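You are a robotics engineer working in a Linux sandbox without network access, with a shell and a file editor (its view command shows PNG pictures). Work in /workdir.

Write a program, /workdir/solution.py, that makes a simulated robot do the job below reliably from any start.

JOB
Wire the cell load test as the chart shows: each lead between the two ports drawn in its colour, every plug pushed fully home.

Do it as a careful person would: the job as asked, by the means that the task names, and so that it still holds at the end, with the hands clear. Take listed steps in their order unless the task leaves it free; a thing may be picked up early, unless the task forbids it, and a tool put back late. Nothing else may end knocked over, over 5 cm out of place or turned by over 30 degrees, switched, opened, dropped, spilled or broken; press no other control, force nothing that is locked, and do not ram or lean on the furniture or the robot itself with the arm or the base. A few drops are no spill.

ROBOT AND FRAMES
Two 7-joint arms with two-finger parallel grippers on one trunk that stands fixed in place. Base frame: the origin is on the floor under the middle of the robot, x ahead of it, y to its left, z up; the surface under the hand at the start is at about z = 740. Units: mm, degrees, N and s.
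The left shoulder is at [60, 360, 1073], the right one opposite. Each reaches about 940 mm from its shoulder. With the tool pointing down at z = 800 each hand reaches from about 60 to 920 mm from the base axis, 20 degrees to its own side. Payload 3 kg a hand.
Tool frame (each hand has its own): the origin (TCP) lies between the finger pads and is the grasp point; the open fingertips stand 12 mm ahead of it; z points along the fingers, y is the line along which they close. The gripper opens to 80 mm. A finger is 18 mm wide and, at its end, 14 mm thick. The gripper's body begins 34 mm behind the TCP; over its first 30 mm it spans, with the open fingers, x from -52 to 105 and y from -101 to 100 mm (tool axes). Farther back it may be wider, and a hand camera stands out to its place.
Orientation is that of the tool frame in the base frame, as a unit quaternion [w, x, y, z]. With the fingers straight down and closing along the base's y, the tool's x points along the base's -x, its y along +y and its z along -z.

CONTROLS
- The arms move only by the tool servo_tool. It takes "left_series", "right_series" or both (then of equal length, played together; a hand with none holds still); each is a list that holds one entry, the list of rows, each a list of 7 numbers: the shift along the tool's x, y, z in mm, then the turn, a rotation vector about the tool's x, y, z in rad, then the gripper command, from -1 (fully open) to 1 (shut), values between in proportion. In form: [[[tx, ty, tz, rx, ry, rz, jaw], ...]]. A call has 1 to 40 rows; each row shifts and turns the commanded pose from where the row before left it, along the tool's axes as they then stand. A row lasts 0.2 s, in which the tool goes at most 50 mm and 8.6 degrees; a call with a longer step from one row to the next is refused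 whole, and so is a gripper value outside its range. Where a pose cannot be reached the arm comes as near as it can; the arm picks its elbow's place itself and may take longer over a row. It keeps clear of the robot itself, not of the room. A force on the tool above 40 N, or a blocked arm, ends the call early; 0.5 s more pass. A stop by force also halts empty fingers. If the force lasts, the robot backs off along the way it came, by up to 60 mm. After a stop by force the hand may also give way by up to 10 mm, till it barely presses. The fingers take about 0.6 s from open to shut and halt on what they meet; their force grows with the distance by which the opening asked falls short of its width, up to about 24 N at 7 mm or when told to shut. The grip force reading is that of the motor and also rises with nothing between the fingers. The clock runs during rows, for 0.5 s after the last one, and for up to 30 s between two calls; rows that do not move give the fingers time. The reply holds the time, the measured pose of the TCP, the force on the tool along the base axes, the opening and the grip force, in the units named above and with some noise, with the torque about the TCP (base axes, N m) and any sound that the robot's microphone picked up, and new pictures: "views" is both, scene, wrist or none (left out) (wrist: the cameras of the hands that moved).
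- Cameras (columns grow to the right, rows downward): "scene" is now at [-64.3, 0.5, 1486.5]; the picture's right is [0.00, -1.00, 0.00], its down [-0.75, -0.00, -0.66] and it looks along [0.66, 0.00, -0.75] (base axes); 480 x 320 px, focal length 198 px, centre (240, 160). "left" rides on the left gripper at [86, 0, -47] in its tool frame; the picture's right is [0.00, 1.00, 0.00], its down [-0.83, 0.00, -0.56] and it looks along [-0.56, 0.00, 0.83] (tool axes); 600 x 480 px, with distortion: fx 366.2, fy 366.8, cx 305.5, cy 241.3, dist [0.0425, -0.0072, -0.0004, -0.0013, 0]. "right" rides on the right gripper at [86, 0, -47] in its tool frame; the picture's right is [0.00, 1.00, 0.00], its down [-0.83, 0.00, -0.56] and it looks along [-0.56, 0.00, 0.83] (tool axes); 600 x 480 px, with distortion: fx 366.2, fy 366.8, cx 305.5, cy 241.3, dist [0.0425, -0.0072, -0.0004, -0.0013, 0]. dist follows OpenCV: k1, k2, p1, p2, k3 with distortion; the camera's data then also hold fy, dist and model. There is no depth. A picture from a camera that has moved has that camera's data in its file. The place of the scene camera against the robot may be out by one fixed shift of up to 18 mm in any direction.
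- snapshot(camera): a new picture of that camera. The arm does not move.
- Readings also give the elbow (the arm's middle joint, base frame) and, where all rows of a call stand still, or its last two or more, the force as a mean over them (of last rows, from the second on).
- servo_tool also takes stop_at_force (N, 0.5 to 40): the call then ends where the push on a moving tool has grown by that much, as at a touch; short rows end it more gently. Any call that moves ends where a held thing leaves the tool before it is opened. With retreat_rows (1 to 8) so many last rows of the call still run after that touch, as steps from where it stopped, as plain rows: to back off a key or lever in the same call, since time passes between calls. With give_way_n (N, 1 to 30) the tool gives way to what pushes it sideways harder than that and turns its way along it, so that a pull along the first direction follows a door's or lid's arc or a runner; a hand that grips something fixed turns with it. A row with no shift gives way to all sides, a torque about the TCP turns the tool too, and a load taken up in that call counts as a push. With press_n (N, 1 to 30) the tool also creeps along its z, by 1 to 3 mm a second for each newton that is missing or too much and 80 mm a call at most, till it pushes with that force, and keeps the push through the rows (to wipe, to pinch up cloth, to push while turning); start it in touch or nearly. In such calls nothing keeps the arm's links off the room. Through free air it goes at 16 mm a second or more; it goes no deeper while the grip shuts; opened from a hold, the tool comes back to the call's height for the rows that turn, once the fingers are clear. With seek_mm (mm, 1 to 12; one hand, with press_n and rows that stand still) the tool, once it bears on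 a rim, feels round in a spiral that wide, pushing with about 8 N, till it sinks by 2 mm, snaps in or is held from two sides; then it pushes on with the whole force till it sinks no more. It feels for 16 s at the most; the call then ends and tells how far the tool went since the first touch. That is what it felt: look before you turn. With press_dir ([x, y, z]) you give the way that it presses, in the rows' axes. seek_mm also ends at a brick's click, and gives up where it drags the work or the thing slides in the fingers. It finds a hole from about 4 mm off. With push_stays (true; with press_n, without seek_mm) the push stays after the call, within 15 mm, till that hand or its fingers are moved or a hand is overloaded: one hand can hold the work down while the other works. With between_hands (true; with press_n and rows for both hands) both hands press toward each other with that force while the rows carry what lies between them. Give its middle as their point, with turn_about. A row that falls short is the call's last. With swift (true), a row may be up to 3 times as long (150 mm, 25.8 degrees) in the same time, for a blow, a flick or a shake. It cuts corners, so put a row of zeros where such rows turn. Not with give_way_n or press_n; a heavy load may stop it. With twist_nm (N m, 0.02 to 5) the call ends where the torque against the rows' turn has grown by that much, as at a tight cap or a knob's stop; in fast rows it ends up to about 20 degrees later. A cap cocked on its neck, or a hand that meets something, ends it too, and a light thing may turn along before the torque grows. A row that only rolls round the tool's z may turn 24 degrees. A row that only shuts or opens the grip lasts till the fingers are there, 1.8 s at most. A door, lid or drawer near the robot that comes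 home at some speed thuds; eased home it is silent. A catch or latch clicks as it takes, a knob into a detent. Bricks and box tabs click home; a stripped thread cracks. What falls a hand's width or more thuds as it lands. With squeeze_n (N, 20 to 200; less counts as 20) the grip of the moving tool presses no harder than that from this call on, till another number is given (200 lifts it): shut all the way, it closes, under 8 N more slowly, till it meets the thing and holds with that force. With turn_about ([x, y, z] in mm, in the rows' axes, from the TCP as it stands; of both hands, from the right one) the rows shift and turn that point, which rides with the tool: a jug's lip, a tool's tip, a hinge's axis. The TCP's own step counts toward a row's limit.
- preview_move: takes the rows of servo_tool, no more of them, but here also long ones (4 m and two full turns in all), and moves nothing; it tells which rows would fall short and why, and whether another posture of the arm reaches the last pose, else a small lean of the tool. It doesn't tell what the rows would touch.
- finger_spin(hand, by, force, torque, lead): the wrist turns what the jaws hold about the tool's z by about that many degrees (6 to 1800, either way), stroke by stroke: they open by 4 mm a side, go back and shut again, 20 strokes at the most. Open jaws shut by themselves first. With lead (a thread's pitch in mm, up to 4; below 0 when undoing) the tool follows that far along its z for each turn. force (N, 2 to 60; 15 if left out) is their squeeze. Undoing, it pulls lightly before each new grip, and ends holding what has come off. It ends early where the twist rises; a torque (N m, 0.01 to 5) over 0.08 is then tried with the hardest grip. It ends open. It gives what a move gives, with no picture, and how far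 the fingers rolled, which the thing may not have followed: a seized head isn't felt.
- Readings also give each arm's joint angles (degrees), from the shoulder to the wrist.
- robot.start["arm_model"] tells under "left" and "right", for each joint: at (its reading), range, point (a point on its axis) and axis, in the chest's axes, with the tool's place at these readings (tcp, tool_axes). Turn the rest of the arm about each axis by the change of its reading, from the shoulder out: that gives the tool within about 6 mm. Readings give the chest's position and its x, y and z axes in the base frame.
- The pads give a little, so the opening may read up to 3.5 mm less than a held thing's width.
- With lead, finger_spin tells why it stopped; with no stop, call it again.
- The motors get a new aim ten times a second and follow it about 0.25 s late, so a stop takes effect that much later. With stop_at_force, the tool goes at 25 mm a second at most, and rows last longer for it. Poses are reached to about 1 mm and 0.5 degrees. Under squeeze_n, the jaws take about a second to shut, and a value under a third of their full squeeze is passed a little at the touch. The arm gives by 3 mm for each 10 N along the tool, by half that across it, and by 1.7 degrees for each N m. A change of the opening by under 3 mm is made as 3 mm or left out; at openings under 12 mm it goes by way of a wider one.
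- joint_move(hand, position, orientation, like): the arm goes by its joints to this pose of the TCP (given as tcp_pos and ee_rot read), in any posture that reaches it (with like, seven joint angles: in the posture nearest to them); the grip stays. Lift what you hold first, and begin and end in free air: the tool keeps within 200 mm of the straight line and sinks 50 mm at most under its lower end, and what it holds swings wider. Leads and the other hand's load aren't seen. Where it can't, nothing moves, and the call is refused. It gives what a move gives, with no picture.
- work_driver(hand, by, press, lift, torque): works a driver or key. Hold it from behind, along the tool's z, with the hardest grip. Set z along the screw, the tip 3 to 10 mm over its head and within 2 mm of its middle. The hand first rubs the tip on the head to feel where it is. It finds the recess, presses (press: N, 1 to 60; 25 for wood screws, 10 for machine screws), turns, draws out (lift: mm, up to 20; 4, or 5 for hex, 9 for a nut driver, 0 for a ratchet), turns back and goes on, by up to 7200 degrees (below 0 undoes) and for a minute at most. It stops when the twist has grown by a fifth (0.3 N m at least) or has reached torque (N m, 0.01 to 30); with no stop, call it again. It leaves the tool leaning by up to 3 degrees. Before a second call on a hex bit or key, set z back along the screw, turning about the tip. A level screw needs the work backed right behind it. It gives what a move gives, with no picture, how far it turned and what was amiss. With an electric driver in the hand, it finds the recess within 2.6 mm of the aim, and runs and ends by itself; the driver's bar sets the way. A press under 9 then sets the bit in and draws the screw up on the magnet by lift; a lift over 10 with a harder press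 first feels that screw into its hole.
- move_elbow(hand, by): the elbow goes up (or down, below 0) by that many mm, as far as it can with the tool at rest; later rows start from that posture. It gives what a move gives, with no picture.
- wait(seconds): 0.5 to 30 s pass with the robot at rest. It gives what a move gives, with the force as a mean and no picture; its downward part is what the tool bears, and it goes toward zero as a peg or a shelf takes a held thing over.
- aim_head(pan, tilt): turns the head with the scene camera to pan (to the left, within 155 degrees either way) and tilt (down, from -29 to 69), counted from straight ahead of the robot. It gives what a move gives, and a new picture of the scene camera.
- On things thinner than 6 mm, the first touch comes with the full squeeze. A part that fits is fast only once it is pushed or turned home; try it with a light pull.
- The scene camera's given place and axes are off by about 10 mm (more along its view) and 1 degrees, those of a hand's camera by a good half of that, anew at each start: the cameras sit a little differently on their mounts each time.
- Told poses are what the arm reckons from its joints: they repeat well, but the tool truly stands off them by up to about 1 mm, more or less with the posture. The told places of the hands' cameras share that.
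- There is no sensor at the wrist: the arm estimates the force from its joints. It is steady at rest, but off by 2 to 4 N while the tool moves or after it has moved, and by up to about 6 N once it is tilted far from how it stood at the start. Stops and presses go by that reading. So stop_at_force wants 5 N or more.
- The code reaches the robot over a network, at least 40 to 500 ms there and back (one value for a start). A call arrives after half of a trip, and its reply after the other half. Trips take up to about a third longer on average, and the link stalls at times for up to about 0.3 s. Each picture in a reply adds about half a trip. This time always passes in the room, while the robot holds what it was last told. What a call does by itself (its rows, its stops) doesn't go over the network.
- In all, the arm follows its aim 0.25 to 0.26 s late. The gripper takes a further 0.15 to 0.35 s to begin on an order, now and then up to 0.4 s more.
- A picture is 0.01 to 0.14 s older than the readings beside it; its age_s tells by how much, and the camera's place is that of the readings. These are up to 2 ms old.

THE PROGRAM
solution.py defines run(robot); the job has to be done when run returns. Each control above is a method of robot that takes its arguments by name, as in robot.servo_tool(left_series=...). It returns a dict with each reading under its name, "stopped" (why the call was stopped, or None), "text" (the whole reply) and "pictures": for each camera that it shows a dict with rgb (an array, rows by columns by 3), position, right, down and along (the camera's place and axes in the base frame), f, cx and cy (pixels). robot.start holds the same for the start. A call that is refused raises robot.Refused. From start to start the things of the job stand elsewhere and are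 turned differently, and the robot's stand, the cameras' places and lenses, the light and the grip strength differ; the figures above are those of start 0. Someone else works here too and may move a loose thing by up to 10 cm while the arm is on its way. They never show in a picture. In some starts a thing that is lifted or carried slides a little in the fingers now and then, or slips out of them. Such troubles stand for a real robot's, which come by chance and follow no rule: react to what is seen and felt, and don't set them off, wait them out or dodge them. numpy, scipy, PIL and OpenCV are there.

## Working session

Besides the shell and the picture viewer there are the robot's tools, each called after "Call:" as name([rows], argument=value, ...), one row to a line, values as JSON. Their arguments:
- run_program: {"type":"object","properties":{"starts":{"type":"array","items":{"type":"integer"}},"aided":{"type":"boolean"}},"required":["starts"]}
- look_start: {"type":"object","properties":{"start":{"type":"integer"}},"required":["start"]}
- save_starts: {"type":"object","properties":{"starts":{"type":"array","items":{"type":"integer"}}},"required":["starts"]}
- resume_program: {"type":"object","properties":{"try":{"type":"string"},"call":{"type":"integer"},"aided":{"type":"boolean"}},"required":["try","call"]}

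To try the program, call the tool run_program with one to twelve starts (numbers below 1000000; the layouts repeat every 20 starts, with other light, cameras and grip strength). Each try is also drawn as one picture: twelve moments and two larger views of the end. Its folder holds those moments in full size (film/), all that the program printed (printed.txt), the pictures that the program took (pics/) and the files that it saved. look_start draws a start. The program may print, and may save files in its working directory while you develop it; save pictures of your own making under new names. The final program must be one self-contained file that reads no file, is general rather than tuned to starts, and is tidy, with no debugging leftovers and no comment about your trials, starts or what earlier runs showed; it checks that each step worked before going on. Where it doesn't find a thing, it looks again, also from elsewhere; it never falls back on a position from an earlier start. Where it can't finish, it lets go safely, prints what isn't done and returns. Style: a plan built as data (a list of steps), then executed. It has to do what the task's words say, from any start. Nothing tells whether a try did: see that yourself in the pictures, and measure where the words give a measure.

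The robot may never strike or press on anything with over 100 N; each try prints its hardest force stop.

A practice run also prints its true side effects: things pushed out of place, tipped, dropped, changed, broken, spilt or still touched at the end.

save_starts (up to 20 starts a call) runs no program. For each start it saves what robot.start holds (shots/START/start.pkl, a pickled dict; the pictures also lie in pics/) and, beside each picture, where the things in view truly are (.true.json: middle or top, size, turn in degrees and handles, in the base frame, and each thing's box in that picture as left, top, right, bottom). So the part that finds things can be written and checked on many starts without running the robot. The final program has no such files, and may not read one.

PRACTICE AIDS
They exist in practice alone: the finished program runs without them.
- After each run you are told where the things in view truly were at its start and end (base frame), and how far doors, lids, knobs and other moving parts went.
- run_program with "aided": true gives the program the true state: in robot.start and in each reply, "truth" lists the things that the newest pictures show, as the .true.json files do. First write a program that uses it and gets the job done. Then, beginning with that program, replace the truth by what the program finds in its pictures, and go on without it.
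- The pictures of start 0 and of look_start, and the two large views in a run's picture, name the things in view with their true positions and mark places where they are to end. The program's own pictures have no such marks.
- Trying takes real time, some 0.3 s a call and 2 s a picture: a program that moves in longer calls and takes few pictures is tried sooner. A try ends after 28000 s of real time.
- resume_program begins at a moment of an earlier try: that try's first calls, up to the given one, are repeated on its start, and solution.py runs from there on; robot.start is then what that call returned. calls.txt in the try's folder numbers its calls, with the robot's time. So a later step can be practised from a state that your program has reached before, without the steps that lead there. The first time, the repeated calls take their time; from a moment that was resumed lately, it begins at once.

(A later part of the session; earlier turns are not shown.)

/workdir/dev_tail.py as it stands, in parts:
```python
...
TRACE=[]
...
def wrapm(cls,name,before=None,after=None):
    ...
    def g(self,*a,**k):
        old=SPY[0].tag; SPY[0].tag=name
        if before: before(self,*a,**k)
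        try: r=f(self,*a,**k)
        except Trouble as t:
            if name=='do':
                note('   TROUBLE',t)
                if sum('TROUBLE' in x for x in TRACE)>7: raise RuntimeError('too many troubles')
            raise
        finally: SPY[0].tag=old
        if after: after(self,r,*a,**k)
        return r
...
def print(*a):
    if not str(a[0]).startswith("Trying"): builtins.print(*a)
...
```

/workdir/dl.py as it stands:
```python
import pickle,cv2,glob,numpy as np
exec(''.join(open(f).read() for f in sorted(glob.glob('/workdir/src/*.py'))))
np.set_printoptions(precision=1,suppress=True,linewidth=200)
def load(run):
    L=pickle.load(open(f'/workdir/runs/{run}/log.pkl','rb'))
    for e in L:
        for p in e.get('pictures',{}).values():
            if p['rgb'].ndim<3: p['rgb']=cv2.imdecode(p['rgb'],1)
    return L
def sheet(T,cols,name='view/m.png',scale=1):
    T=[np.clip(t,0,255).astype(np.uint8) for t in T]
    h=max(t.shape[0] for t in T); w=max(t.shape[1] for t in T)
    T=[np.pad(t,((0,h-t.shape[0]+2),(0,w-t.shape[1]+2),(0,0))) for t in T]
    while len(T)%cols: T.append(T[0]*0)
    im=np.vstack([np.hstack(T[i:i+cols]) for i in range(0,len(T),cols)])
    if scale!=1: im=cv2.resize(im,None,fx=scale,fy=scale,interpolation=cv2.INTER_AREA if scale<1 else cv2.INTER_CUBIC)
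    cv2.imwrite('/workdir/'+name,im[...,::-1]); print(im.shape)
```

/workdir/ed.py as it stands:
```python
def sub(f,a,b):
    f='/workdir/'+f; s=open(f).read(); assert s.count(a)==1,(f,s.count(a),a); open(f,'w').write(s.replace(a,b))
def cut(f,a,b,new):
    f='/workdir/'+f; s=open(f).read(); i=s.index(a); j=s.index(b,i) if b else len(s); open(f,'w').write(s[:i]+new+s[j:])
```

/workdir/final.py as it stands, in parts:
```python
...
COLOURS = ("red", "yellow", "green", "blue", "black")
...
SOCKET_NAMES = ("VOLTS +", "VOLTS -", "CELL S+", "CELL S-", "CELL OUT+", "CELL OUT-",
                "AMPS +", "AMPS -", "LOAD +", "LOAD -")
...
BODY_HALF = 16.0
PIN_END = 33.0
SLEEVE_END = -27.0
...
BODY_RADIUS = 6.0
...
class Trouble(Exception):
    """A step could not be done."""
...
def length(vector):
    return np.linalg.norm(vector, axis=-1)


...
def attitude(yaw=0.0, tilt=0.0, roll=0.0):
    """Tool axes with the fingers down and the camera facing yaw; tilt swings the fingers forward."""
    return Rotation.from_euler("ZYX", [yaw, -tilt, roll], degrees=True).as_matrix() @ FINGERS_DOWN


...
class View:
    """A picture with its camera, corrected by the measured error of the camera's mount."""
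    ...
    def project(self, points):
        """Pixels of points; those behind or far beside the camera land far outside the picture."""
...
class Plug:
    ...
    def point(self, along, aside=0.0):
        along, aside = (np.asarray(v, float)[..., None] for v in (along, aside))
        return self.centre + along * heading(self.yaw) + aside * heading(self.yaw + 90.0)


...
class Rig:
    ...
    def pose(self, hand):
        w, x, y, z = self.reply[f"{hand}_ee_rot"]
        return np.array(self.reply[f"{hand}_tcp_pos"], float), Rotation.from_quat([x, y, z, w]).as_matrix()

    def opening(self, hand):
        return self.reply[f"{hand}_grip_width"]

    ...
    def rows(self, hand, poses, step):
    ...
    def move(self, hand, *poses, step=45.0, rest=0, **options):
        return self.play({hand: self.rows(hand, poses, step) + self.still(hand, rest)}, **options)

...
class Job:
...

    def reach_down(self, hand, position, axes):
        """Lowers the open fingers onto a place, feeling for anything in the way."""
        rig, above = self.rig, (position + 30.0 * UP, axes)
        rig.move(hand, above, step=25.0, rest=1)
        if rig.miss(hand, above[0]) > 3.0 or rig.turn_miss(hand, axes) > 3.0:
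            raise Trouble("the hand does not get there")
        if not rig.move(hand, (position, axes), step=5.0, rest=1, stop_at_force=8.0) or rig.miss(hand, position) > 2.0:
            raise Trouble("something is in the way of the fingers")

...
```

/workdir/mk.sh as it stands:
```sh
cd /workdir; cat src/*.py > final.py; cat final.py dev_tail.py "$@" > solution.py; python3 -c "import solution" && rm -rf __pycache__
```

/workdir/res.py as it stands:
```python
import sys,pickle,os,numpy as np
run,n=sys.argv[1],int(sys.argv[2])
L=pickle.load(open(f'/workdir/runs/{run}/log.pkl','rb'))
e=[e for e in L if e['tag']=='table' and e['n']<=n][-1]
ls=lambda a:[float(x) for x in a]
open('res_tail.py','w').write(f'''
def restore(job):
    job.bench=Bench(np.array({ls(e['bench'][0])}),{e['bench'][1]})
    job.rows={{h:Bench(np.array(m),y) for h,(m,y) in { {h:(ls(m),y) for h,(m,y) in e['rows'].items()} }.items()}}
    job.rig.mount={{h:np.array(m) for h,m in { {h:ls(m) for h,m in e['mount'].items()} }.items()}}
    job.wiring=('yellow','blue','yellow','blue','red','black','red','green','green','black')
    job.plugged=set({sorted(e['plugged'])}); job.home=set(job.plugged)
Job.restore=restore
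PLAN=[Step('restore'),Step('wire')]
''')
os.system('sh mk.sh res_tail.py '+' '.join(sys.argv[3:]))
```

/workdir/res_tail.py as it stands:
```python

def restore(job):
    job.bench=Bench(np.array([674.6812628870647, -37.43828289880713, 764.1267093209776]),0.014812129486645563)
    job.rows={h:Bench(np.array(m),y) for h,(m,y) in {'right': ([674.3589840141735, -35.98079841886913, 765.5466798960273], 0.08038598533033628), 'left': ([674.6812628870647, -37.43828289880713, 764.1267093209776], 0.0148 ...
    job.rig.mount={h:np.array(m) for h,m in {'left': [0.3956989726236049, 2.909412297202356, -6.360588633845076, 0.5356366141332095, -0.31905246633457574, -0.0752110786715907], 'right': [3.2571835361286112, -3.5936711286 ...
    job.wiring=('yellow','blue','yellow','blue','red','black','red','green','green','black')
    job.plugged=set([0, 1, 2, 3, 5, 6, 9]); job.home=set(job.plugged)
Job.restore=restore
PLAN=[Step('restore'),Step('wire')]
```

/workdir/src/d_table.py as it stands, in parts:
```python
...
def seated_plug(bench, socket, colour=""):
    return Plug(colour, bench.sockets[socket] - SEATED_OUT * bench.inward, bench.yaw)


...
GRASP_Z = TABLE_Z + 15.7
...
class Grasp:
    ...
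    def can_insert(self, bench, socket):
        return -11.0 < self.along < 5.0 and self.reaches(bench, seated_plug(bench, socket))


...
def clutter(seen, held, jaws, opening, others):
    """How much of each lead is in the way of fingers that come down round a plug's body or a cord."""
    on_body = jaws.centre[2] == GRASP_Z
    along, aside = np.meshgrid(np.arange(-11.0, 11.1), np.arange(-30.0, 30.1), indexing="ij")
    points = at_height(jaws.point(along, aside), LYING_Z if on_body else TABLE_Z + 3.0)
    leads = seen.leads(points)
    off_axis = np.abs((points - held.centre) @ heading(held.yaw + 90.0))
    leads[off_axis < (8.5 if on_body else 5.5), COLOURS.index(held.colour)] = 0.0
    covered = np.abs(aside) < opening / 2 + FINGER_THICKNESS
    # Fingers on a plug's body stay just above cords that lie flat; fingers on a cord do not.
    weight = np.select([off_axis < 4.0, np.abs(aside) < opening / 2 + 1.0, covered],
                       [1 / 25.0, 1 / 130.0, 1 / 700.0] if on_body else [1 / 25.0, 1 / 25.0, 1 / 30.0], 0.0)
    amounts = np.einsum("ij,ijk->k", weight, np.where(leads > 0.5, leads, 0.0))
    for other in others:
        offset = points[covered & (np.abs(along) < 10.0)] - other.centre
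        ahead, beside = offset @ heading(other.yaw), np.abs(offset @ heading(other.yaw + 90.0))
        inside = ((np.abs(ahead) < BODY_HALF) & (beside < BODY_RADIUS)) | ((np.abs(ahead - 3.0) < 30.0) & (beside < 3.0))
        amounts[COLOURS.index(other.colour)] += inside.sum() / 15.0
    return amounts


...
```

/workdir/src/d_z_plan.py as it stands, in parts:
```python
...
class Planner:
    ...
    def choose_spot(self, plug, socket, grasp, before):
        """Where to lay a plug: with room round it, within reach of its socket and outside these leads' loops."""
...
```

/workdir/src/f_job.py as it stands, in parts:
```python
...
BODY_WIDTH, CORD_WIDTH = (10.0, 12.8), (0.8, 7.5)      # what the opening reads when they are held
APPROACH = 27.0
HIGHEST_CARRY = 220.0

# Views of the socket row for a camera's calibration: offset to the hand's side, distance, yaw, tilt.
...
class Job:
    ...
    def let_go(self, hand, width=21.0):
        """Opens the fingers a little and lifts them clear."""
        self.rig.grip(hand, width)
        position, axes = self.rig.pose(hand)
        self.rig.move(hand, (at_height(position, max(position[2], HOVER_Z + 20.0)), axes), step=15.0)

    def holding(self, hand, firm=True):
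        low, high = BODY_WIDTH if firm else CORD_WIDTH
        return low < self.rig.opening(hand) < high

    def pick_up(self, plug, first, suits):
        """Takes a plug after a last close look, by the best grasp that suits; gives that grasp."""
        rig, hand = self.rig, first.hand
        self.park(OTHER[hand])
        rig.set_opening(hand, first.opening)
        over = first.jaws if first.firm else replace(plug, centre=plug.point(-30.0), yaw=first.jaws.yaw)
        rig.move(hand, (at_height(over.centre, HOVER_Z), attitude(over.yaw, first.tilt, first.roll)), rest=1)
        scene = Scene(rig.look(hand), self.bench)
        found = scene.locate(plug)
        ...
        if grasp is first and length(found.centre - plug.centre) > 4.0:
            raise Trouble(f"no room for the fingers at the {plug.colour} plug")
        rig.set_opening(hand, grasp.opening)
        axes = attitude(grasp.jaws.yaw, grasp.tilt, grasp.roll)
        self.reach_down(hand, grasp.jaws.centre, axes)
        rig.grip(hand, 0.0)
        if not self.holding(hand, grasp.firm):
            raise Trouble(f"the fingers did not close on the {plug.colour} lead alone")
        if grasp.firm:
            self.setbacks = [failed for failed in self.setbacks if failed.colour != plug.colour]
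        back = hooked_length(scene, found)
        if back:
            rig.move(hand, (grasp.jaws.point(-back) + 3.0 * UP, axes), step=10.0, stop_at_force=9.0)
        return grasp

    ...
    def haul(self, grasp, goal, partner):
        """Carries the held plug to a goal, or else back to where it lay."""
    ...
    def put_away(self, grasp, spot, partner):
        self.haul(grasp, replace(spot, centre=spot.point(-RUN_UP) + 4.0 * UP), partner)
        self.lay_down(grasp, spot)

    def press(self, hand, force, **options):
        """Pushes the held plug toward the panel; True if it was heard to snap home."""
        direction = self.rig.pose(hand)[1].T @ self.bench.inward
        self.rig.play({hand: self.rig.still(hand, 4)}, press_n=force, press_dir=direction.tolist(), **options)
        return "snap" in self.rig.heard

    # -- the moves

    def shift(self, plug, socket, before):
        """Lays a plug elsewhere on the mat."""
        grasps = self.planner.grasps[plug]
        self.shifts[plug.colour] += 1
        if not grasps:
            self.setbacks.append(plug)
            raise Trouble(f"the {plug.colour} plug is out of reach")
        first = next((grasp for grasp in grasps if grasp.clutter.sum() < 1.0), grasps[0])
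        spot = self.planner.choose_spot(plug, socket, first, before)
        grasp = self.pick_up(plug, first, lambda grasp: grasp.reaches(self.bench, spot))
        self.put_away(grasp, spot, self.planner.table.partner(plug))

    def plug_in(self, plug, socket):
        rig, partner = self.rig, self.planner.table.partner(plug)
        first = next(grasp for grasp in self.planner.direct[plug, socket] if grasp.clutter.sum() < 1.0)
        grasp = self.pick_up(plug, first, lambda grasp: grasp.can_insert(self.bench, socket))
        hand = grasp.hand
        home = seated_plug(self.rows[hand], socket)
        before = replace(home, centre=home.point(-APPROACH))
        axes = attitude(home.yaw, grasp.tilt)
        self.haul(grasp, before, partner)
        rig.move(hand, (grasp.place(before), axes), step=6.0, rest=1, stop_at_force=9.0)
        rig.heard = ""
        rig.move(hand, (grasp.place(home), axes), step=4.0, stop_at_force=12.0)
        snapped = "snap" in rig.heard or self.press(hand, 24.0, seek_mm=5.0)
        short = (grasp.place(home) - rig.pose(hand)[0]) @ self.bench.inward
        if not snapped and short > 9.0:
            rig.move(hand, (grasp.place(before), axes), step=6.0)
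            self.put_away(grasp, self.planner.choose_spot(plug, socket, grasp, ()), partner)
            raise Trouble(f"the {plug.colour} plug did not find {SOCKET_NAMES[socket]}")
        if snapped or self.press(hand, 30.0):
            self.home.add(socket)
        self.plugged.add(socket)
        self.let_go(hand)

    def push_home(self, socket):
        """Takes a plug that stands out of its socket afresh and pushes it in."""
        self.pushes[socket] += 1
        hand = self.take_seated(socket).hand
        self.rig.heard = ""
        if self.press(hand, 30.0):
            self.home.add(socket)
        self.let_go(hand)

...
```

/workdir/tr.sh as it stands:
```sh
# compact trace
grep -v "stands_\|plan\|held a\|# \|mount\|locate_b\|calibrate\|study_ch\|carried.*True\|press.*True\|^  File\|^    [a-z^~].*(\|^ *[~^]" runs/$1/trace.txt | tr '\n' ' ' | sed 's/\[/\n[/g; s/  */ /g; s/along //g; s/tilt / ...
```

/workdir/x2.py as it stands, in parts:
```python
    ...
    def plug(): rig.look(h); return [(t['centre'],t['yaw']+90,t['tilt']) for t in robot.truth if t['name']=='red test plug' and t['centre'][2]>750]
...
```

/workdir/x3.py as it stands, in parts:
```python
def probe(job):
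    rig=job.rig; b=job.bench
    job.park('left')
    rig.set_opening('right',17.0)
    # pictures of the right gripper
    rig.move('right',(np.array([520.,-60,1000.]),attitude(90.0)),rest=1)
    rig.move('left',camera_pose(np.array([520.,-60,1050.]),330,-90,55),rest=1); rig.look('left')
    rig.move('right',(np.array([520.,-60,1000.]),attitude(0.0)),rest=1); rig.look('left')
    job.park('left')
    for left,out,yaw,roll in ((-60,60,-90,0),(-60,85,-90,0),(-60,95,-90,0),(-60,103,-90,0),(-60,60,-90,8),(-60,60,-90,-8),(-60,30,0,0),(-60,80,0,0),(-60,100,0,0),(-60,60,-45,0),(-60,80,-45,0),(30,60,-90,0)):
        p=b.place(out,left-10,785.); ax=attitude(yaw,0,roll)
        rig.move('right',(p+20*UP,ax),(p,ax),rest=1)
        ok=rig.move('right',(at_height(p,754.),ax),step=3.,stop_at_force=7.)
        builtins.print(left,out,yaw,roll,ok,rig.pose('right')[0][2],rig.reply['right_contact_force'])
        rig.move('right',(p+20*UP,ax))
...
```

```bash
cd /workdir; sh tr.sh 015_start11; echo; for s in 13 16 19 0 1 2 3 4 5; do echo "== $s $(grep -c '\] shift' runs/015_start$s/trace.txt) shifts $(grep real runs/015_start$s/trace.txt)"; sh tr.sh 015_start$s | grep "TROUB\|tow\|push_home\|roll\|MISS\| [lr] -[3-9][0-9] "; done; python3 vt.py 015_start11 0 15
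```

```text
[43 t=78] wire 
[47 t=85] shift green(69,109,-10) 7 r -2 0 c0 w10.8 
[62 t=138] plug_in yellow(133,17,-8) 0 l -2 0 c0 w10.8 
[79 t=199] plug_in yellow(126,-41,-41) 2 r 3 0 c0.4 w10.8 
[96 t=258] plug_in black(187,-15,-31) 5 r -2 0 c0 w10.8 press 24 False out 20.7 
[118 t=323] plug_in black(201,-82,-106) 9 r -2 0 c0 w10.8 press 24 False out 19.9 
[136 t=390] plug_in green(203,247,114) 8 r -2 0 c0 w10.8 press 24 False out 20.4 
[154 t=475] plug_in green(80,49,49) 7 r -2 12 c0.8 w11.1 back33 TROUBLE the green lead was held back 
[172 t=516] plug_in green(83,50,58) 7 r -2 12 c0.8 FIRST w11.1 back28 TROUBLE the green lead was held back 
[190 t=556] plug_in green(83,50,60) 7 r -2 12 c0.8 FIRST w10.8 back28 TROUBLE the green lead was held back 
[208 t=595] plug_in green(85,49,60) 7 r -2 12 c0.9 FIRST w11.1 back26 TROUBLE the green lead was held back 
[226 t=635] plug_in green(88,47,61) 7 r -2 12 c0.9 FIRST w11.1 back24 TROUBLE the green lead was held back 
[244 t=675] plug_in green(89,47,62) 7 TROUBLE the green plug is not where it was seen 
[251 t=691] shift green(89,47,61) 7 TROUBLE the green plug is not where it was seen 
[260 t=711] shift green(89,47,62) 7 TROUBLE the green plug is not where it was seen Traceback (most recent call last): <run_path>.Trouble: the green plug is not where it was seen During hand

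== 13 2 shifts real 467
[94 t=191] plug_in yellow(56,-37,-69) 2 r -2 0 roll7 c0 w11.2 
== 16 5 shifts real 673
[142 t=346] plug_in black(53,105,-15) 5 TROUBLE something is in the way of the fingers 
[153 t=367] tow black(145,-117,-69) r -2 0 c0 w10.7 
[237 t=654] plug_in red(190,90,-2) 6 TROUBLE something is in the way of the fingers 
== 19 4 shifts real 544
== 0 4 shifts real 505
[198 t=475] shift black(137,-122,3) 5 TROUBLE something is in the way of the fingers 
[209 t=493] shift black(127,-139,11) 9 r -42 0 c0.3 w2.1 
== 1 3 shifts real 486
[80 t=166] plug_in black(45,-194,-42) 9 r -2 0 roll7 c0 w10.9 press 24 False out 20.3 
== 2 4 shifts real 508
[233 t=613] shift red(175,17,-3) 4 l -62 0 c0 w2.4 back61 
== 3 8 shifts real 676
[109 t=231] shift yellow(51,-37,-40) 2 r -52 0 c0.9 w2.8 
[172 t=401] shift black(89,199,17) 5 TROUBLE no room for the fingers at the black plug 
[198 t=482] plug_in yellow(97,160,24) 2 l -2 0 c0 w11 press 24 False out 27.2 TROUBLE the yellow plug did not find CELL S+ 
== 4 4 shifts real 554
[109 t=265] plug_in yellow(72,-16,-63) 2 r -2 0 roll7 c0 w10.9 
[197 t=565] plug_in black(67,-139,-2) 5 TROUBLE something is in the way of the fingers 
== 5 4 shifts real 743
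[168 t=379] shift black(96,-94,-66) 9 r -52 0 c0.6 w2.6 
[201 t=464] plug_in red(57,1,-72) 6 r -2 0 roll7 c0 w11 press 24 False out 26.9 TROUBLE the red plug did not find AMPS + 
[292 t=726] shift black(6,-34,-42) 9 TROUBLE no room for the fingers at the black plug 
[301 t=742] tow black(16,-2,0) 
14
(1320, 1516, 3)
```

View /workdir/view/m.png

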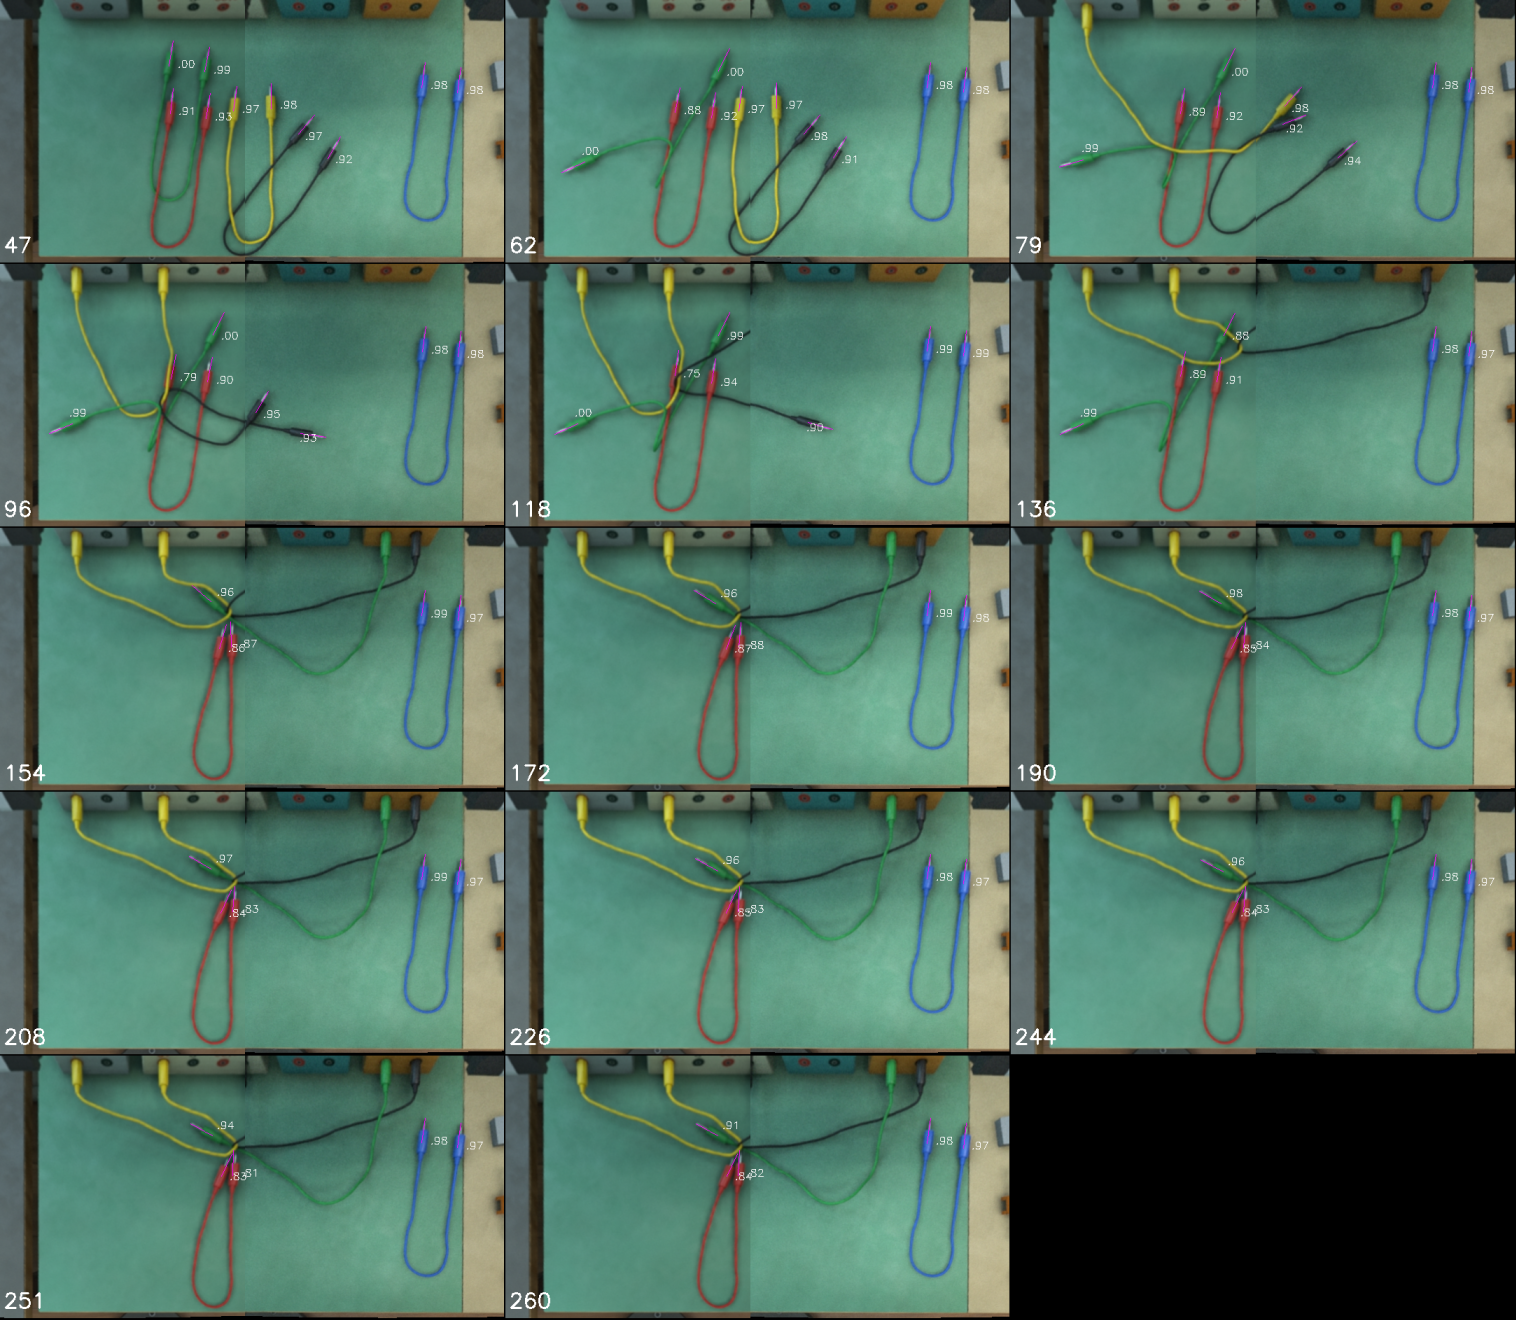

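```bash
cd /workdir && cat > vp.py <<'E'
# close-ups before troubles: run:call ...
import sys
from dl import *
T=[]; cache={}
for a in sys.argv[1:]:
    run,n=a.split(':'); n=int(n)
    L=cache.setdefault(run,None) or load(run); cache[run]=L
    nxt=min([e['n'] for e in L if e['tag']=='table' and e['n']>n]+[9999]); tb=[e for e in L if e['tag']=='table' and e['n']<=n][-1]
    S=[e for e in L if n<e['n']<nxt and e['tag'] not in('table','survey')]
    low=[e for e in S if e['tag']=='reach_down']
    for e in S:
        if e.get('pictures'):
            h=list(e['pictures'])[0]; v=View(e['pictures'][h],tb['mount'][h]); im=v.rgb.copy()
            if e['tag']=='pick_up' and low:
                q=low[-1]; p=np.array(q[h+'_tcp_pos']); w,x,y,z=q[h+'_ee_rot']; R=Rotation.from_quat([x,y,z,w]).as_matrix(); g=q[h+'_grip_width']/2
                for s in(-1,1): cv2.polylines(im,[np.rint(v.project(p+np.array([(-9,s*g,12),(9,s*g,12),(9,s*(g+14),12),(-9,s*(g+14),12)])@R.T)).astype(np.int32)],True,(255,0,255),1)
                print(a,'z',p[2],q[h+'_contact_force'],q['stopped'] and q['stopped'][-50:])
            cv2.putText(im,a[-12:],(5,30),0,.8,(255,255,255),2); T.append(im[60:420,120:480] if 0 else im[:400,100:500])
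sheet(T,4,scale=.9)
E
grep -h -A6 "^\[198 " runs/015_start3/trace.txt | cut -c1-150;  grep -h -A6 "^\[201 " runs/015_start5/trace.txt | cut -c1-150
python3 vp.py 015_start16:142 015_start16:237 015_start0:198 015_start4:197 015_start3:198 015_start5:201 015_start3:172 015_start5:292
```

```text
[198 t=482] plug_in yellow(97,160,24) 2
    grasp l along -2.0 tilt 0.0  clutter 0.0  w11.0 
    carried (42,118,-0) True
    held a,s,z [-0.7 -0.2 -8.7] yaw 0.5 tilt 80 w 11.0
     # 208 plug_in the force on the tool changed by as much | None
     # 209 press it sank and bears again, or is held from | None
    press 24.0 False out 27.2
[201 t=464] plug_in red(57,1,-72) 6
    grasp r along -2.0 tilt 0.0 roll7 clutter 0.0  w11.0 
    carried (42,-78,0) True
    held a,s,z [16.2 -0.5 -8.6] yaw -179.8 tilt 76 w 11.0
     # 211 plug_in the force on the tool changed by as much | None
     # 212 press it sank and bears again, or is held from | None
    press 24.0 False out 26.9
015_start16:142 z 775.0 [0.3, 0.6, 2.6] es on the row's line, as far along as the tool got
015_start16:237 z 761.5 [-0.1, 1.2, 0.2] es on the row's line, as far along as the tool got
015_start0:198 z 755.5 [-0.4, -1.1, 2.5] es on the row's line, as far along as the tool got
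015_start4:197 z 761.5 [-0.4, 1.5, -1.4] es on the row's line, as far along as the tool got
015_start3:198 z 756.0 [0.4, -0.6, 2.4] None
015_start5:201 z 756.7 [0.7, 0.0, 0.4] None
(1085, 1447, 3)
```

View /workdir/view/m.png

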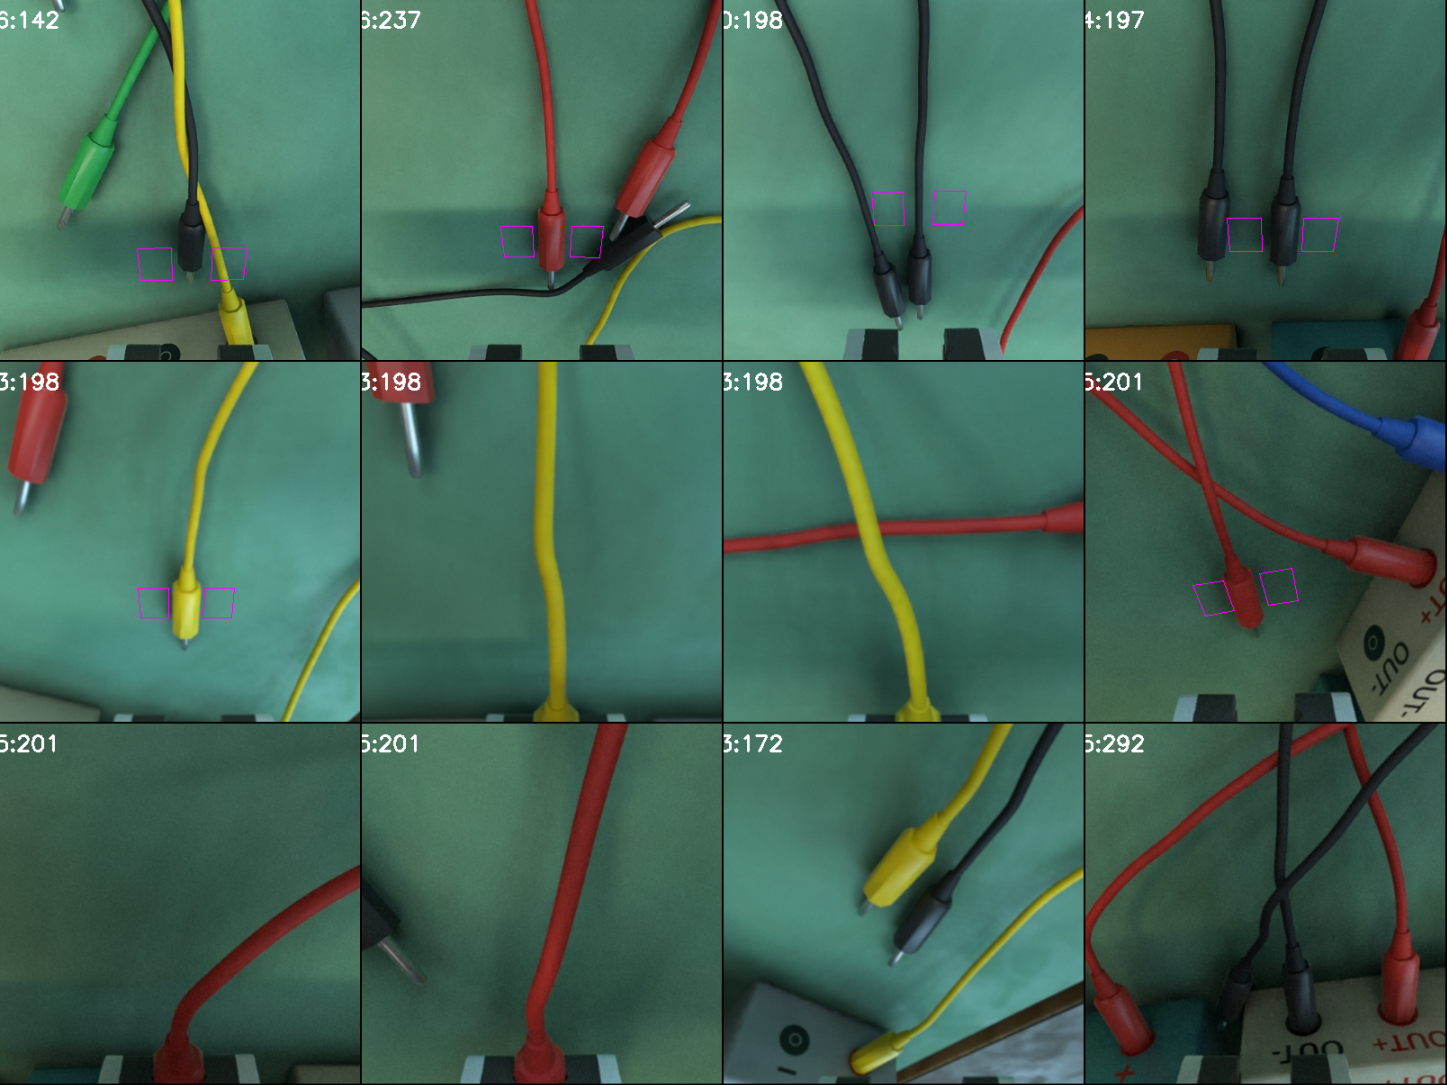

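```bash
cd /workdir && cat > t12.py <<'E'
# collect in-hand pictures with truth
from dl import *
import os
out=[]
for run in sorted(os.listdir('runs')):
    if run[:3] not in sys_runs if (sys_runs:=__import__('sys').argv[1].split(',')) else 0: continue
    L=load(run); tb=[e for e in L if e['tag']=='table'][0]; last=None; tag=None
    for e in L:
        if 'left_tcp_pos' in e and e['ctl']!='snapshot': last=e
        if e['tag']=='inhand':
            h=list(e['pictures'])[0]; p=np.array(last[h+'_tcp_pos']); w,x,y,z=last[h+'_ee_rot']; R=Rotation.from_quat([x,y,z,w]).as_matrix()
            if not 10<last[h+'_grip_width']<13: continue
            T=[t for t in e['truth'] if 'test plug' in t['name']]
            if not T: continue
            t=min(T,key=lambda t:length(np.array(t['centre'])-p))
            if length(np.array(t['centre'])-p)>30: continue
            out.append(dict(run=run,n=e['n'],pic=e['pictures'][h],mount=tb['mount'][h],p=p,R=R,t=t,w=last[h+'_grip_width'],bench=tb['bench']))
pickle.dump(out,open('inhand.pkl','wb')); print(len(out)); print(out[0]['t'])
E
python3 t12.py 011,015; python3 - <<'E'
from dl import *
D=pickle.load(open('inhand.pkl','rb'))
print(np.unique([d['t']['tilt'] for d in D],return_counts=True))
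odd=[d for d in D if abs(d['t']['tilt']-90)>6][:5]; S=odd+D[3:200:17]
T=[]
for d in S[:16]:
    im=d['pic']['rgb'][280:480,220:390].copy(); cv2.putText(im,str(d['t']['tilt']),(2,14),0,.5,(255,255,255),1); T.append(im)
sheet(T,8,scale=1.1)
E
```

```text
187
{'name': 'red test plug', 'centre': [429.0, 94.0, 762.0], 'size': [12.0, 12.0, 49.0], 'yaw': -108.0, 'tilt': 90, 'foot_top_z': [756.0, 768.0]}
(array([76, 77, 79, 80, 85, 87, 88, 89, 90, 91, 92, 93, 94, 95]), array([  1,   1,   1,   1,   1,   2,   5,  15, 110,  35,   4,   6,   2,   3]))
(444, 1514, 3)
```

View /workdir/view/m.png

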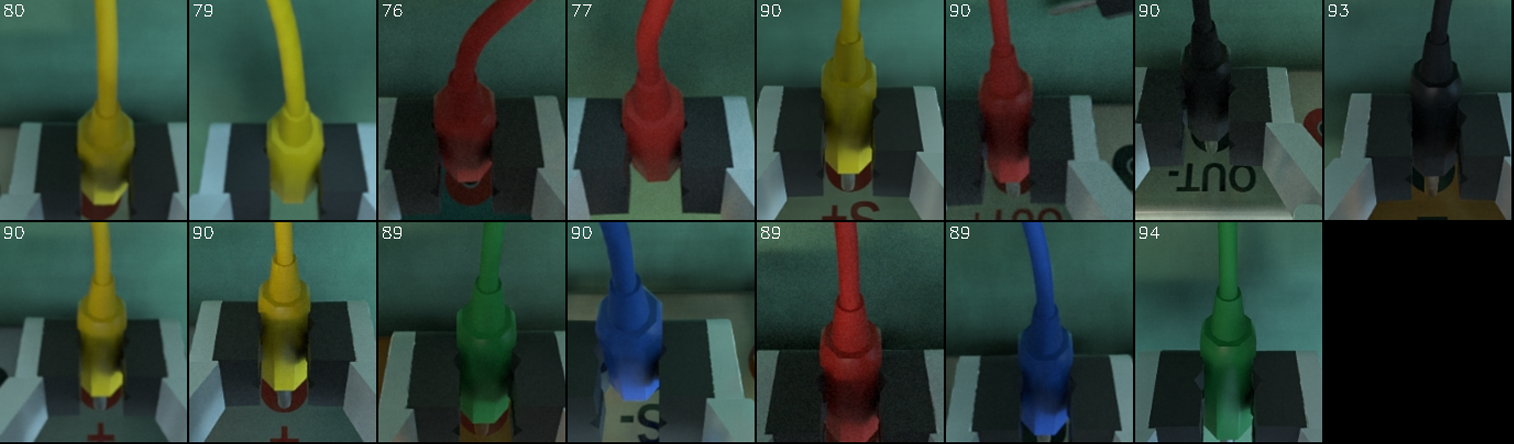

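```bash
cd /workdir && python3 - <<'E'
from ed import *
f='src/d_table.py'
sub(f,'''        inside = ((np.abs(ahead) < BODY_HALF) & (beside < BODY_RADIUS)) | ((np.abs(ahead - 3.0) < 30.0) & (beside < 3.0))
        amounts[COLOURS.index(other.colour)] += inside.sum() / 15.0
''','''        stiff_from = SLEEVE_END if other.centre[2] < GRASP_Z else SLEEVE_END - 25.0
        inside = ((np.abs(ahead) < BODY_HALF + 1.0) & (beside < BODY_RADIUS + 1.2)
                  | (ahead > stiff_from) & (ahead < PIN_END) & (beside < 4.0))
        amounts[COLOURS.index(other.colour)] += inside.sum() / 28.0
''')
f='src/f_job.py'
sub(f,'''        if grasp.firm:
            self.setbacks = [failed for failed in self.setbacks if failed.colour != plug.colour]
''','')
sub(f,'''        self.setbacks = [failed for failed in self.setbacks if failed.colour != plug.colour]
''','''        self.forget_setbacks(plug)
''')
sub(f,'''    def pick_up(self''','''    def forget_setbacks(self, plug):
        self.setbacks = [failed for failed in self.setbacks if failed.colour != plug.colour]

    def pick_up(self''')
sub(f,'''        self.put_away(grasp, spot, self.planner.table.partner(plug))
''','''        self.put_away(grasp, spot, self.planner.table.partner(plug))
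        if grasp.firm:
            self.forget_setbacks(plug)
''')
cut(f,'    def plug_in(self','    def push_home','''    def plug_in(self, plug, socket):
        partner = self.planner.table.partner(plug)
        first = next(grasp for grasp in self.planner.direct[plug, socket] if grasp.clutter.sum() < 1.0)
        grasp = self.pick_up(plug, first, lambda grasp: grasp.can_insert(self.bench, socket))
        home = seated_plug(self.rows[grasp.hand], socket)
        self.haul(grasp, replace(home, centre=home.point(-APPROACH)), partner)
        if not any(self.insert(grasp, socket, droop) for droop in DROOPS):
            self.put_away(grasp, self.planner.choose_spot(plug, socket, grasp, ()), partner)
            raise Trouble(f"the {plug.colour} plug did not find {SOCKET_NAMES[socket]}")
        self.plugged.add(socket)
        self.forget_setbacks(plug)
        self.let_go(grasp.hand)

''')
sub(f,'''    # -- the moves
''','''    def insert(self, grasp, socket, droop):
        """Pushes the held plug into a socket, allowing for a pin that droops by this angle; False if it misses."""
        rig, hand = self.rig, grasp.hand
        home = seated_plug(self.rows[hand], socket)
        axes, pivot = attitude(home.yaw, grasp.tilt + droop), home.point(BODY_HALF - 3.0)
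        place = pivot + axes @ attitude(home.yaw, grasp.tilt).T @ (grasp.place(home) - pivot)
        before = place - APPROACH * self.bench.inward
        rig.move(hand, (before, axes), step=6.0, rest=1, stop_at_force=9.0)
        rig.heard = ""
        rig.move(hand, (place, axes), step=4.0, stop_at_force=12.0)
        snapped = "snap" in rig.heard or self.press(hand, 24.0, seek_mm=5.0)
        if not snapped and (place - rig.pose(hand)[0]) @ self.bench.inward > 9.0:
            rig.move(hand, (rig.pose(hand)[0] - 15.0 * self.bench.inward, axes), step=6.0)
            if not self.holding(hand):
                raise Trouble(f"the {grasp.jaws.colour} plug slipped out")
            return False
        if snapped or self.press(hand, 30.0):
            self.home.add(socket)
        return True

    # -- the moves
''')
sub(f,'APPROACH = 27.0\n','APPROACH = 27.0\nDROOPS = (0.0, 12.0)        # a plug lies flat, or on its pin when the cord lifts its tail\n')
sub('dev_tail.py',"for x in TRACE)>7","for x in TRACE)>12")
E
python3 res.py 015_start5 201
```

```text
(no output)
```

Call:
resume_program(try="015_start5", call=201, aided=true)

```text
start 5: the program ran to its end; ended at 955 s after 189 calls; force stops 0; side effects: none; picture: runs/016_start5/film.png
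truly, at the start (base frame, mm): yellow test lead middle [425.0, -104.0, 743.0]; yellow test plug middle [525.0, -31.0, 746.0], turned -67.0 degrees; yellow test plug middle [546.0, -78.0, 746.0], turned -66.0 degrees; blue test lead middle [450.0, -259.0, 743.0]; blue test plug middle [572.0, -246.0, 746.0], turned -96.0 degrees; blue test plug middle [567.0, -298.0, 746.0], turned -96.0 degrees; red test lead middle [496.0, -45.0, 743.0]; red test plug middle [615.0, -7.0, 746.0], turned -83.0 degrees; red test plug middle [617.0, -60.0, 746.0], turned -84.0 degrees; green test lead middle [468.0, 147.0, 743.0]; green test plug middle [587.0, 180.0, 746.0], turned -87.0 degrees; green test plug middle [590.0, 128.0, 746.0], turned -87.0 degrees; black test lead middle [488.0, -211.0, 743.0]; black test plug middle [581.0, -130.0, 746.0], turned -61.0 degrees; black test plug middle [606.0, -176.0, 746.0], turned -61.0 degrees; orange director element middle [487.0, -406.0, 753.0], turned -87.0 degrees
truly, at the end (base frame, mm): yellow test lead middle [571.0, 93.0, 753.0]; yellow test plug middle [668.0, 196.0, 766.0], turned -90.0 degrees; yellow test plug middle [668.0, 80.0, 766.0], turned -90.0 degrees; blue test lead middle [601.0, 34.0, 766.0]; blue test plug middle [668.0, 40.0, 766.0], turned -90.0 degrees; blue test plug middle [668.0, 156.0, 766.0], turned -89.0 degrees; red test lead middle [574.0, -32.0, 755.0]; red test plug middle [668.0, 0.0, 766.0], turned 90.0 degrees; red test plug middle [668.0, -116.0, 766.0], turned 90.0 degrees; green test lead middle [639.0, -150.0, 781.0]; green test plug middle [668.0, -232.0, 766.0], turned -90.0 degrees; green test plug middle [668.0, -156.0, 766.0], turned -90.0 degrees; black test lead middle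 [601.0, -128.0, 763.0]; black test plug middle [668.0, -40.0, 766.0], turned 44.0 degrees; black test plug middle [667.0, -272.0, 766.0], turned -91.0 degrees; orange director element middle [487.0, -406.0, 753.0], turned -87.0 degrees
Not done: CELL OUT-.
```

```bash
cd /workdir && sh tr.sh 016_start5; python3 res.py 015_start11 154
```

```text
[0 t=465] restore 
[0 t=465] wire 
[4 t=467] plug_in red(55,-4,-67) 6 r -2 0 roll7 c0 w11.2 press 24 False out 27.3 
[25 t=517] plug_in green(148,266,13) 8 r -2 0 c0 w10.8 
[42 t=576] plug_in green(188,71,-42) 7 r 3 0 c0.2 w10.8 back10 
[60 t=627] shift black(188,-76,-63) 5 r -42 0 c0.1 w2.6 
[75 t=662] shift black(135,-39,-63) 5 r -32 0 c0.5 w2.4 
[90 t=695] shift black(91,-51,-54) 5 r 11 0 c0.5 w10.8 
[105 t=743] plug_in black(117,227,9) 5 l -2 0 c0 w11 press 24 False out 24.8 press 30 False out 17.6 
[123 t=798] push_home 5 press 30 False out 21.9 
[135 t=819] push_home 5 press 30 False out 22.1 
[147 t=840] push_home 5 press 30 False out 21.7 
[159 t=862] plug_in black(214,231,140) 9 r -2 0 c0 w10.8 real 389 
```

Call:
resume_program(try="015_start11", call=154, aided=true)

```text
start 11: the program ran to its end; ended at 1462 s after 338 calls; force stops 12, the hardest at 61 N; side effects: none; picture: runs/017_start11/film.png
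truly, at the start (base frame, mm): yellow test lead middle [532.0, -145.0, 743.0]; yellow test plug middle [651.0, -122.0, 746.0], turned -97.0 degrees; yellow test plug middle [654.0, -173.0, 746.0], turned -89.0 degrees; blue test lead middle [562.0, -401.0, 743.0]; blue test plug middle [684.0, -390.0, 746.0], turned -97.0 degrees; blue test plug middle [678.0, -441.0, 746.0], turned -97.0 degrees; red test lead middle [524.0, -39.0, 744.0]; red test plug middle [646.0, -32.0, 746.0], turned -98.0 degrees; red test plug middle [639.0, -83.0, 746.0], turned -99.0 degrees; green test lead middle [593.0, -37.0, 743.0]; green test plug middle [716.0, -30.0, 746.0], turned -100.0 degrees; green test plug middle [707.0, -82.0, 746.0], turned -100.0 degrees; black test lead middle [502.0, -167.0, 743.0]; black test plug middle [615.0, -219.0, 746.0], turned -130.0 degrees; black test plug middle [581.0, -259.0, 746.0], turned -121.0 degrees; orange director element middle [587.0, -506.0, 753.0], turned -87.0 degrees
truly, at the end (base frame, mm): yellow test lead middle [672.0, -12.0, 754.0]; yellow test plug middle [768.0, 96.0, 766.0], turned -90.0 degrees; yellow test plug middle [769.0, -20.0, 766.0], turned -90.0 degrees; blue test lead middle [663.0, -2.0, 753.0]; blue test plug middle [768.0, -60.0, 766.0], turned -90.0 degrees; blue test plug middle [768.0, 56.0, 766.0], turned -90.0 degrees; red test lead middle [651.0, -159.0, 756.0]; red test plug middle [768.0, -216.0, 766.0], turned 90.0 degrees; red test plug middle [769.0, -100.0, 766.0], turned 90.0 degrees; green test lead middle [652.0, -294.0, 754.0]; green test plug middle [769.0, -332.0, 766.0], turned 90.0 degrees; green test plug middle [769.0, -256.0, 766.0], turned 90.0 degrees; black test lead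 middle [680.0, -229.0, 758.0]; black test plug middle [769.0, -140.0, 766.0], turned 89.0 degrees; black test plug middle [768.0, -372.0, 766.0], turned -90.0 degrees; orange director element middle [587.0, -506.0, 753.0], turned -87.0 degrees
All ten plugs are home as the chart shows.
```

```bash
cd /workdir && sh tr.sh 017_start11
```

```text
[0 t=476] restore 
[0 t=476] wire 
[4 t=479] plug_in green(80,50,48) 7 r -2 12 c0.8 w11.1 back32 TROUBLE the green lead was held back 
[22 t=518] shift green(82,50,60) 7 TROUBLE the green plug is not where it was seen 
[31 t=538] tow green(16,-194,0) 
[46 t=606] plug_in green(204,217,101) 8 r -2 0 c0 w11.1 press 24 False out 27 press 24 False out 20.4 
[68 t=695] plug_in green(94,35,62) 7 r -2 12 c0.2 FIRST w11.1 back10 TROUBLE the green lead was held back MISSING 
['blue'] 
[94 t=747] shift green(96,33,61) 7 TROUBLE the hand does not get there MISSING 
['blue'] 
[112 t=784] shift green(96,33,62) 7 TROUBLE the hand does not get there 
[130 t=822] plug_in blue(100,-252,-8) 3 r -2 0 c0 w10.8 press 24 False out 19.6 
[152 t=904] plug_in blue(106,-238,-76) 1 r -2 12 c0 w11.1 press 24 False out 22.7 
[170 t=973] plug_in yellow(97,-44,-93) 2 r -2 0 roll7 c0 w10.8 
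[187 t=1025] tow green(16,-194,0) 
[206 t=1100] plug_in green(230,220,106) 8 r -2 0 c0 w10.8 press 24 False out 22.1 
[224 t=1172] plug_in green(93,25,60) 7 r -2 12 c0.1 FIRST w11.1 back42 
[242 t=1223] plug_in red(155,-1,-17) 6 r -2 0 c0.2 w10.8 back63 
[260 t=1288] plug_in red(145,34,37) 4 r -2 0 c0.1 w10.8 back18 
[290 t=1362] push_home 0 press 30 False out 16.4 
[314 t=1412] push_home 5 press 30 False out 18.7 real 668 
```

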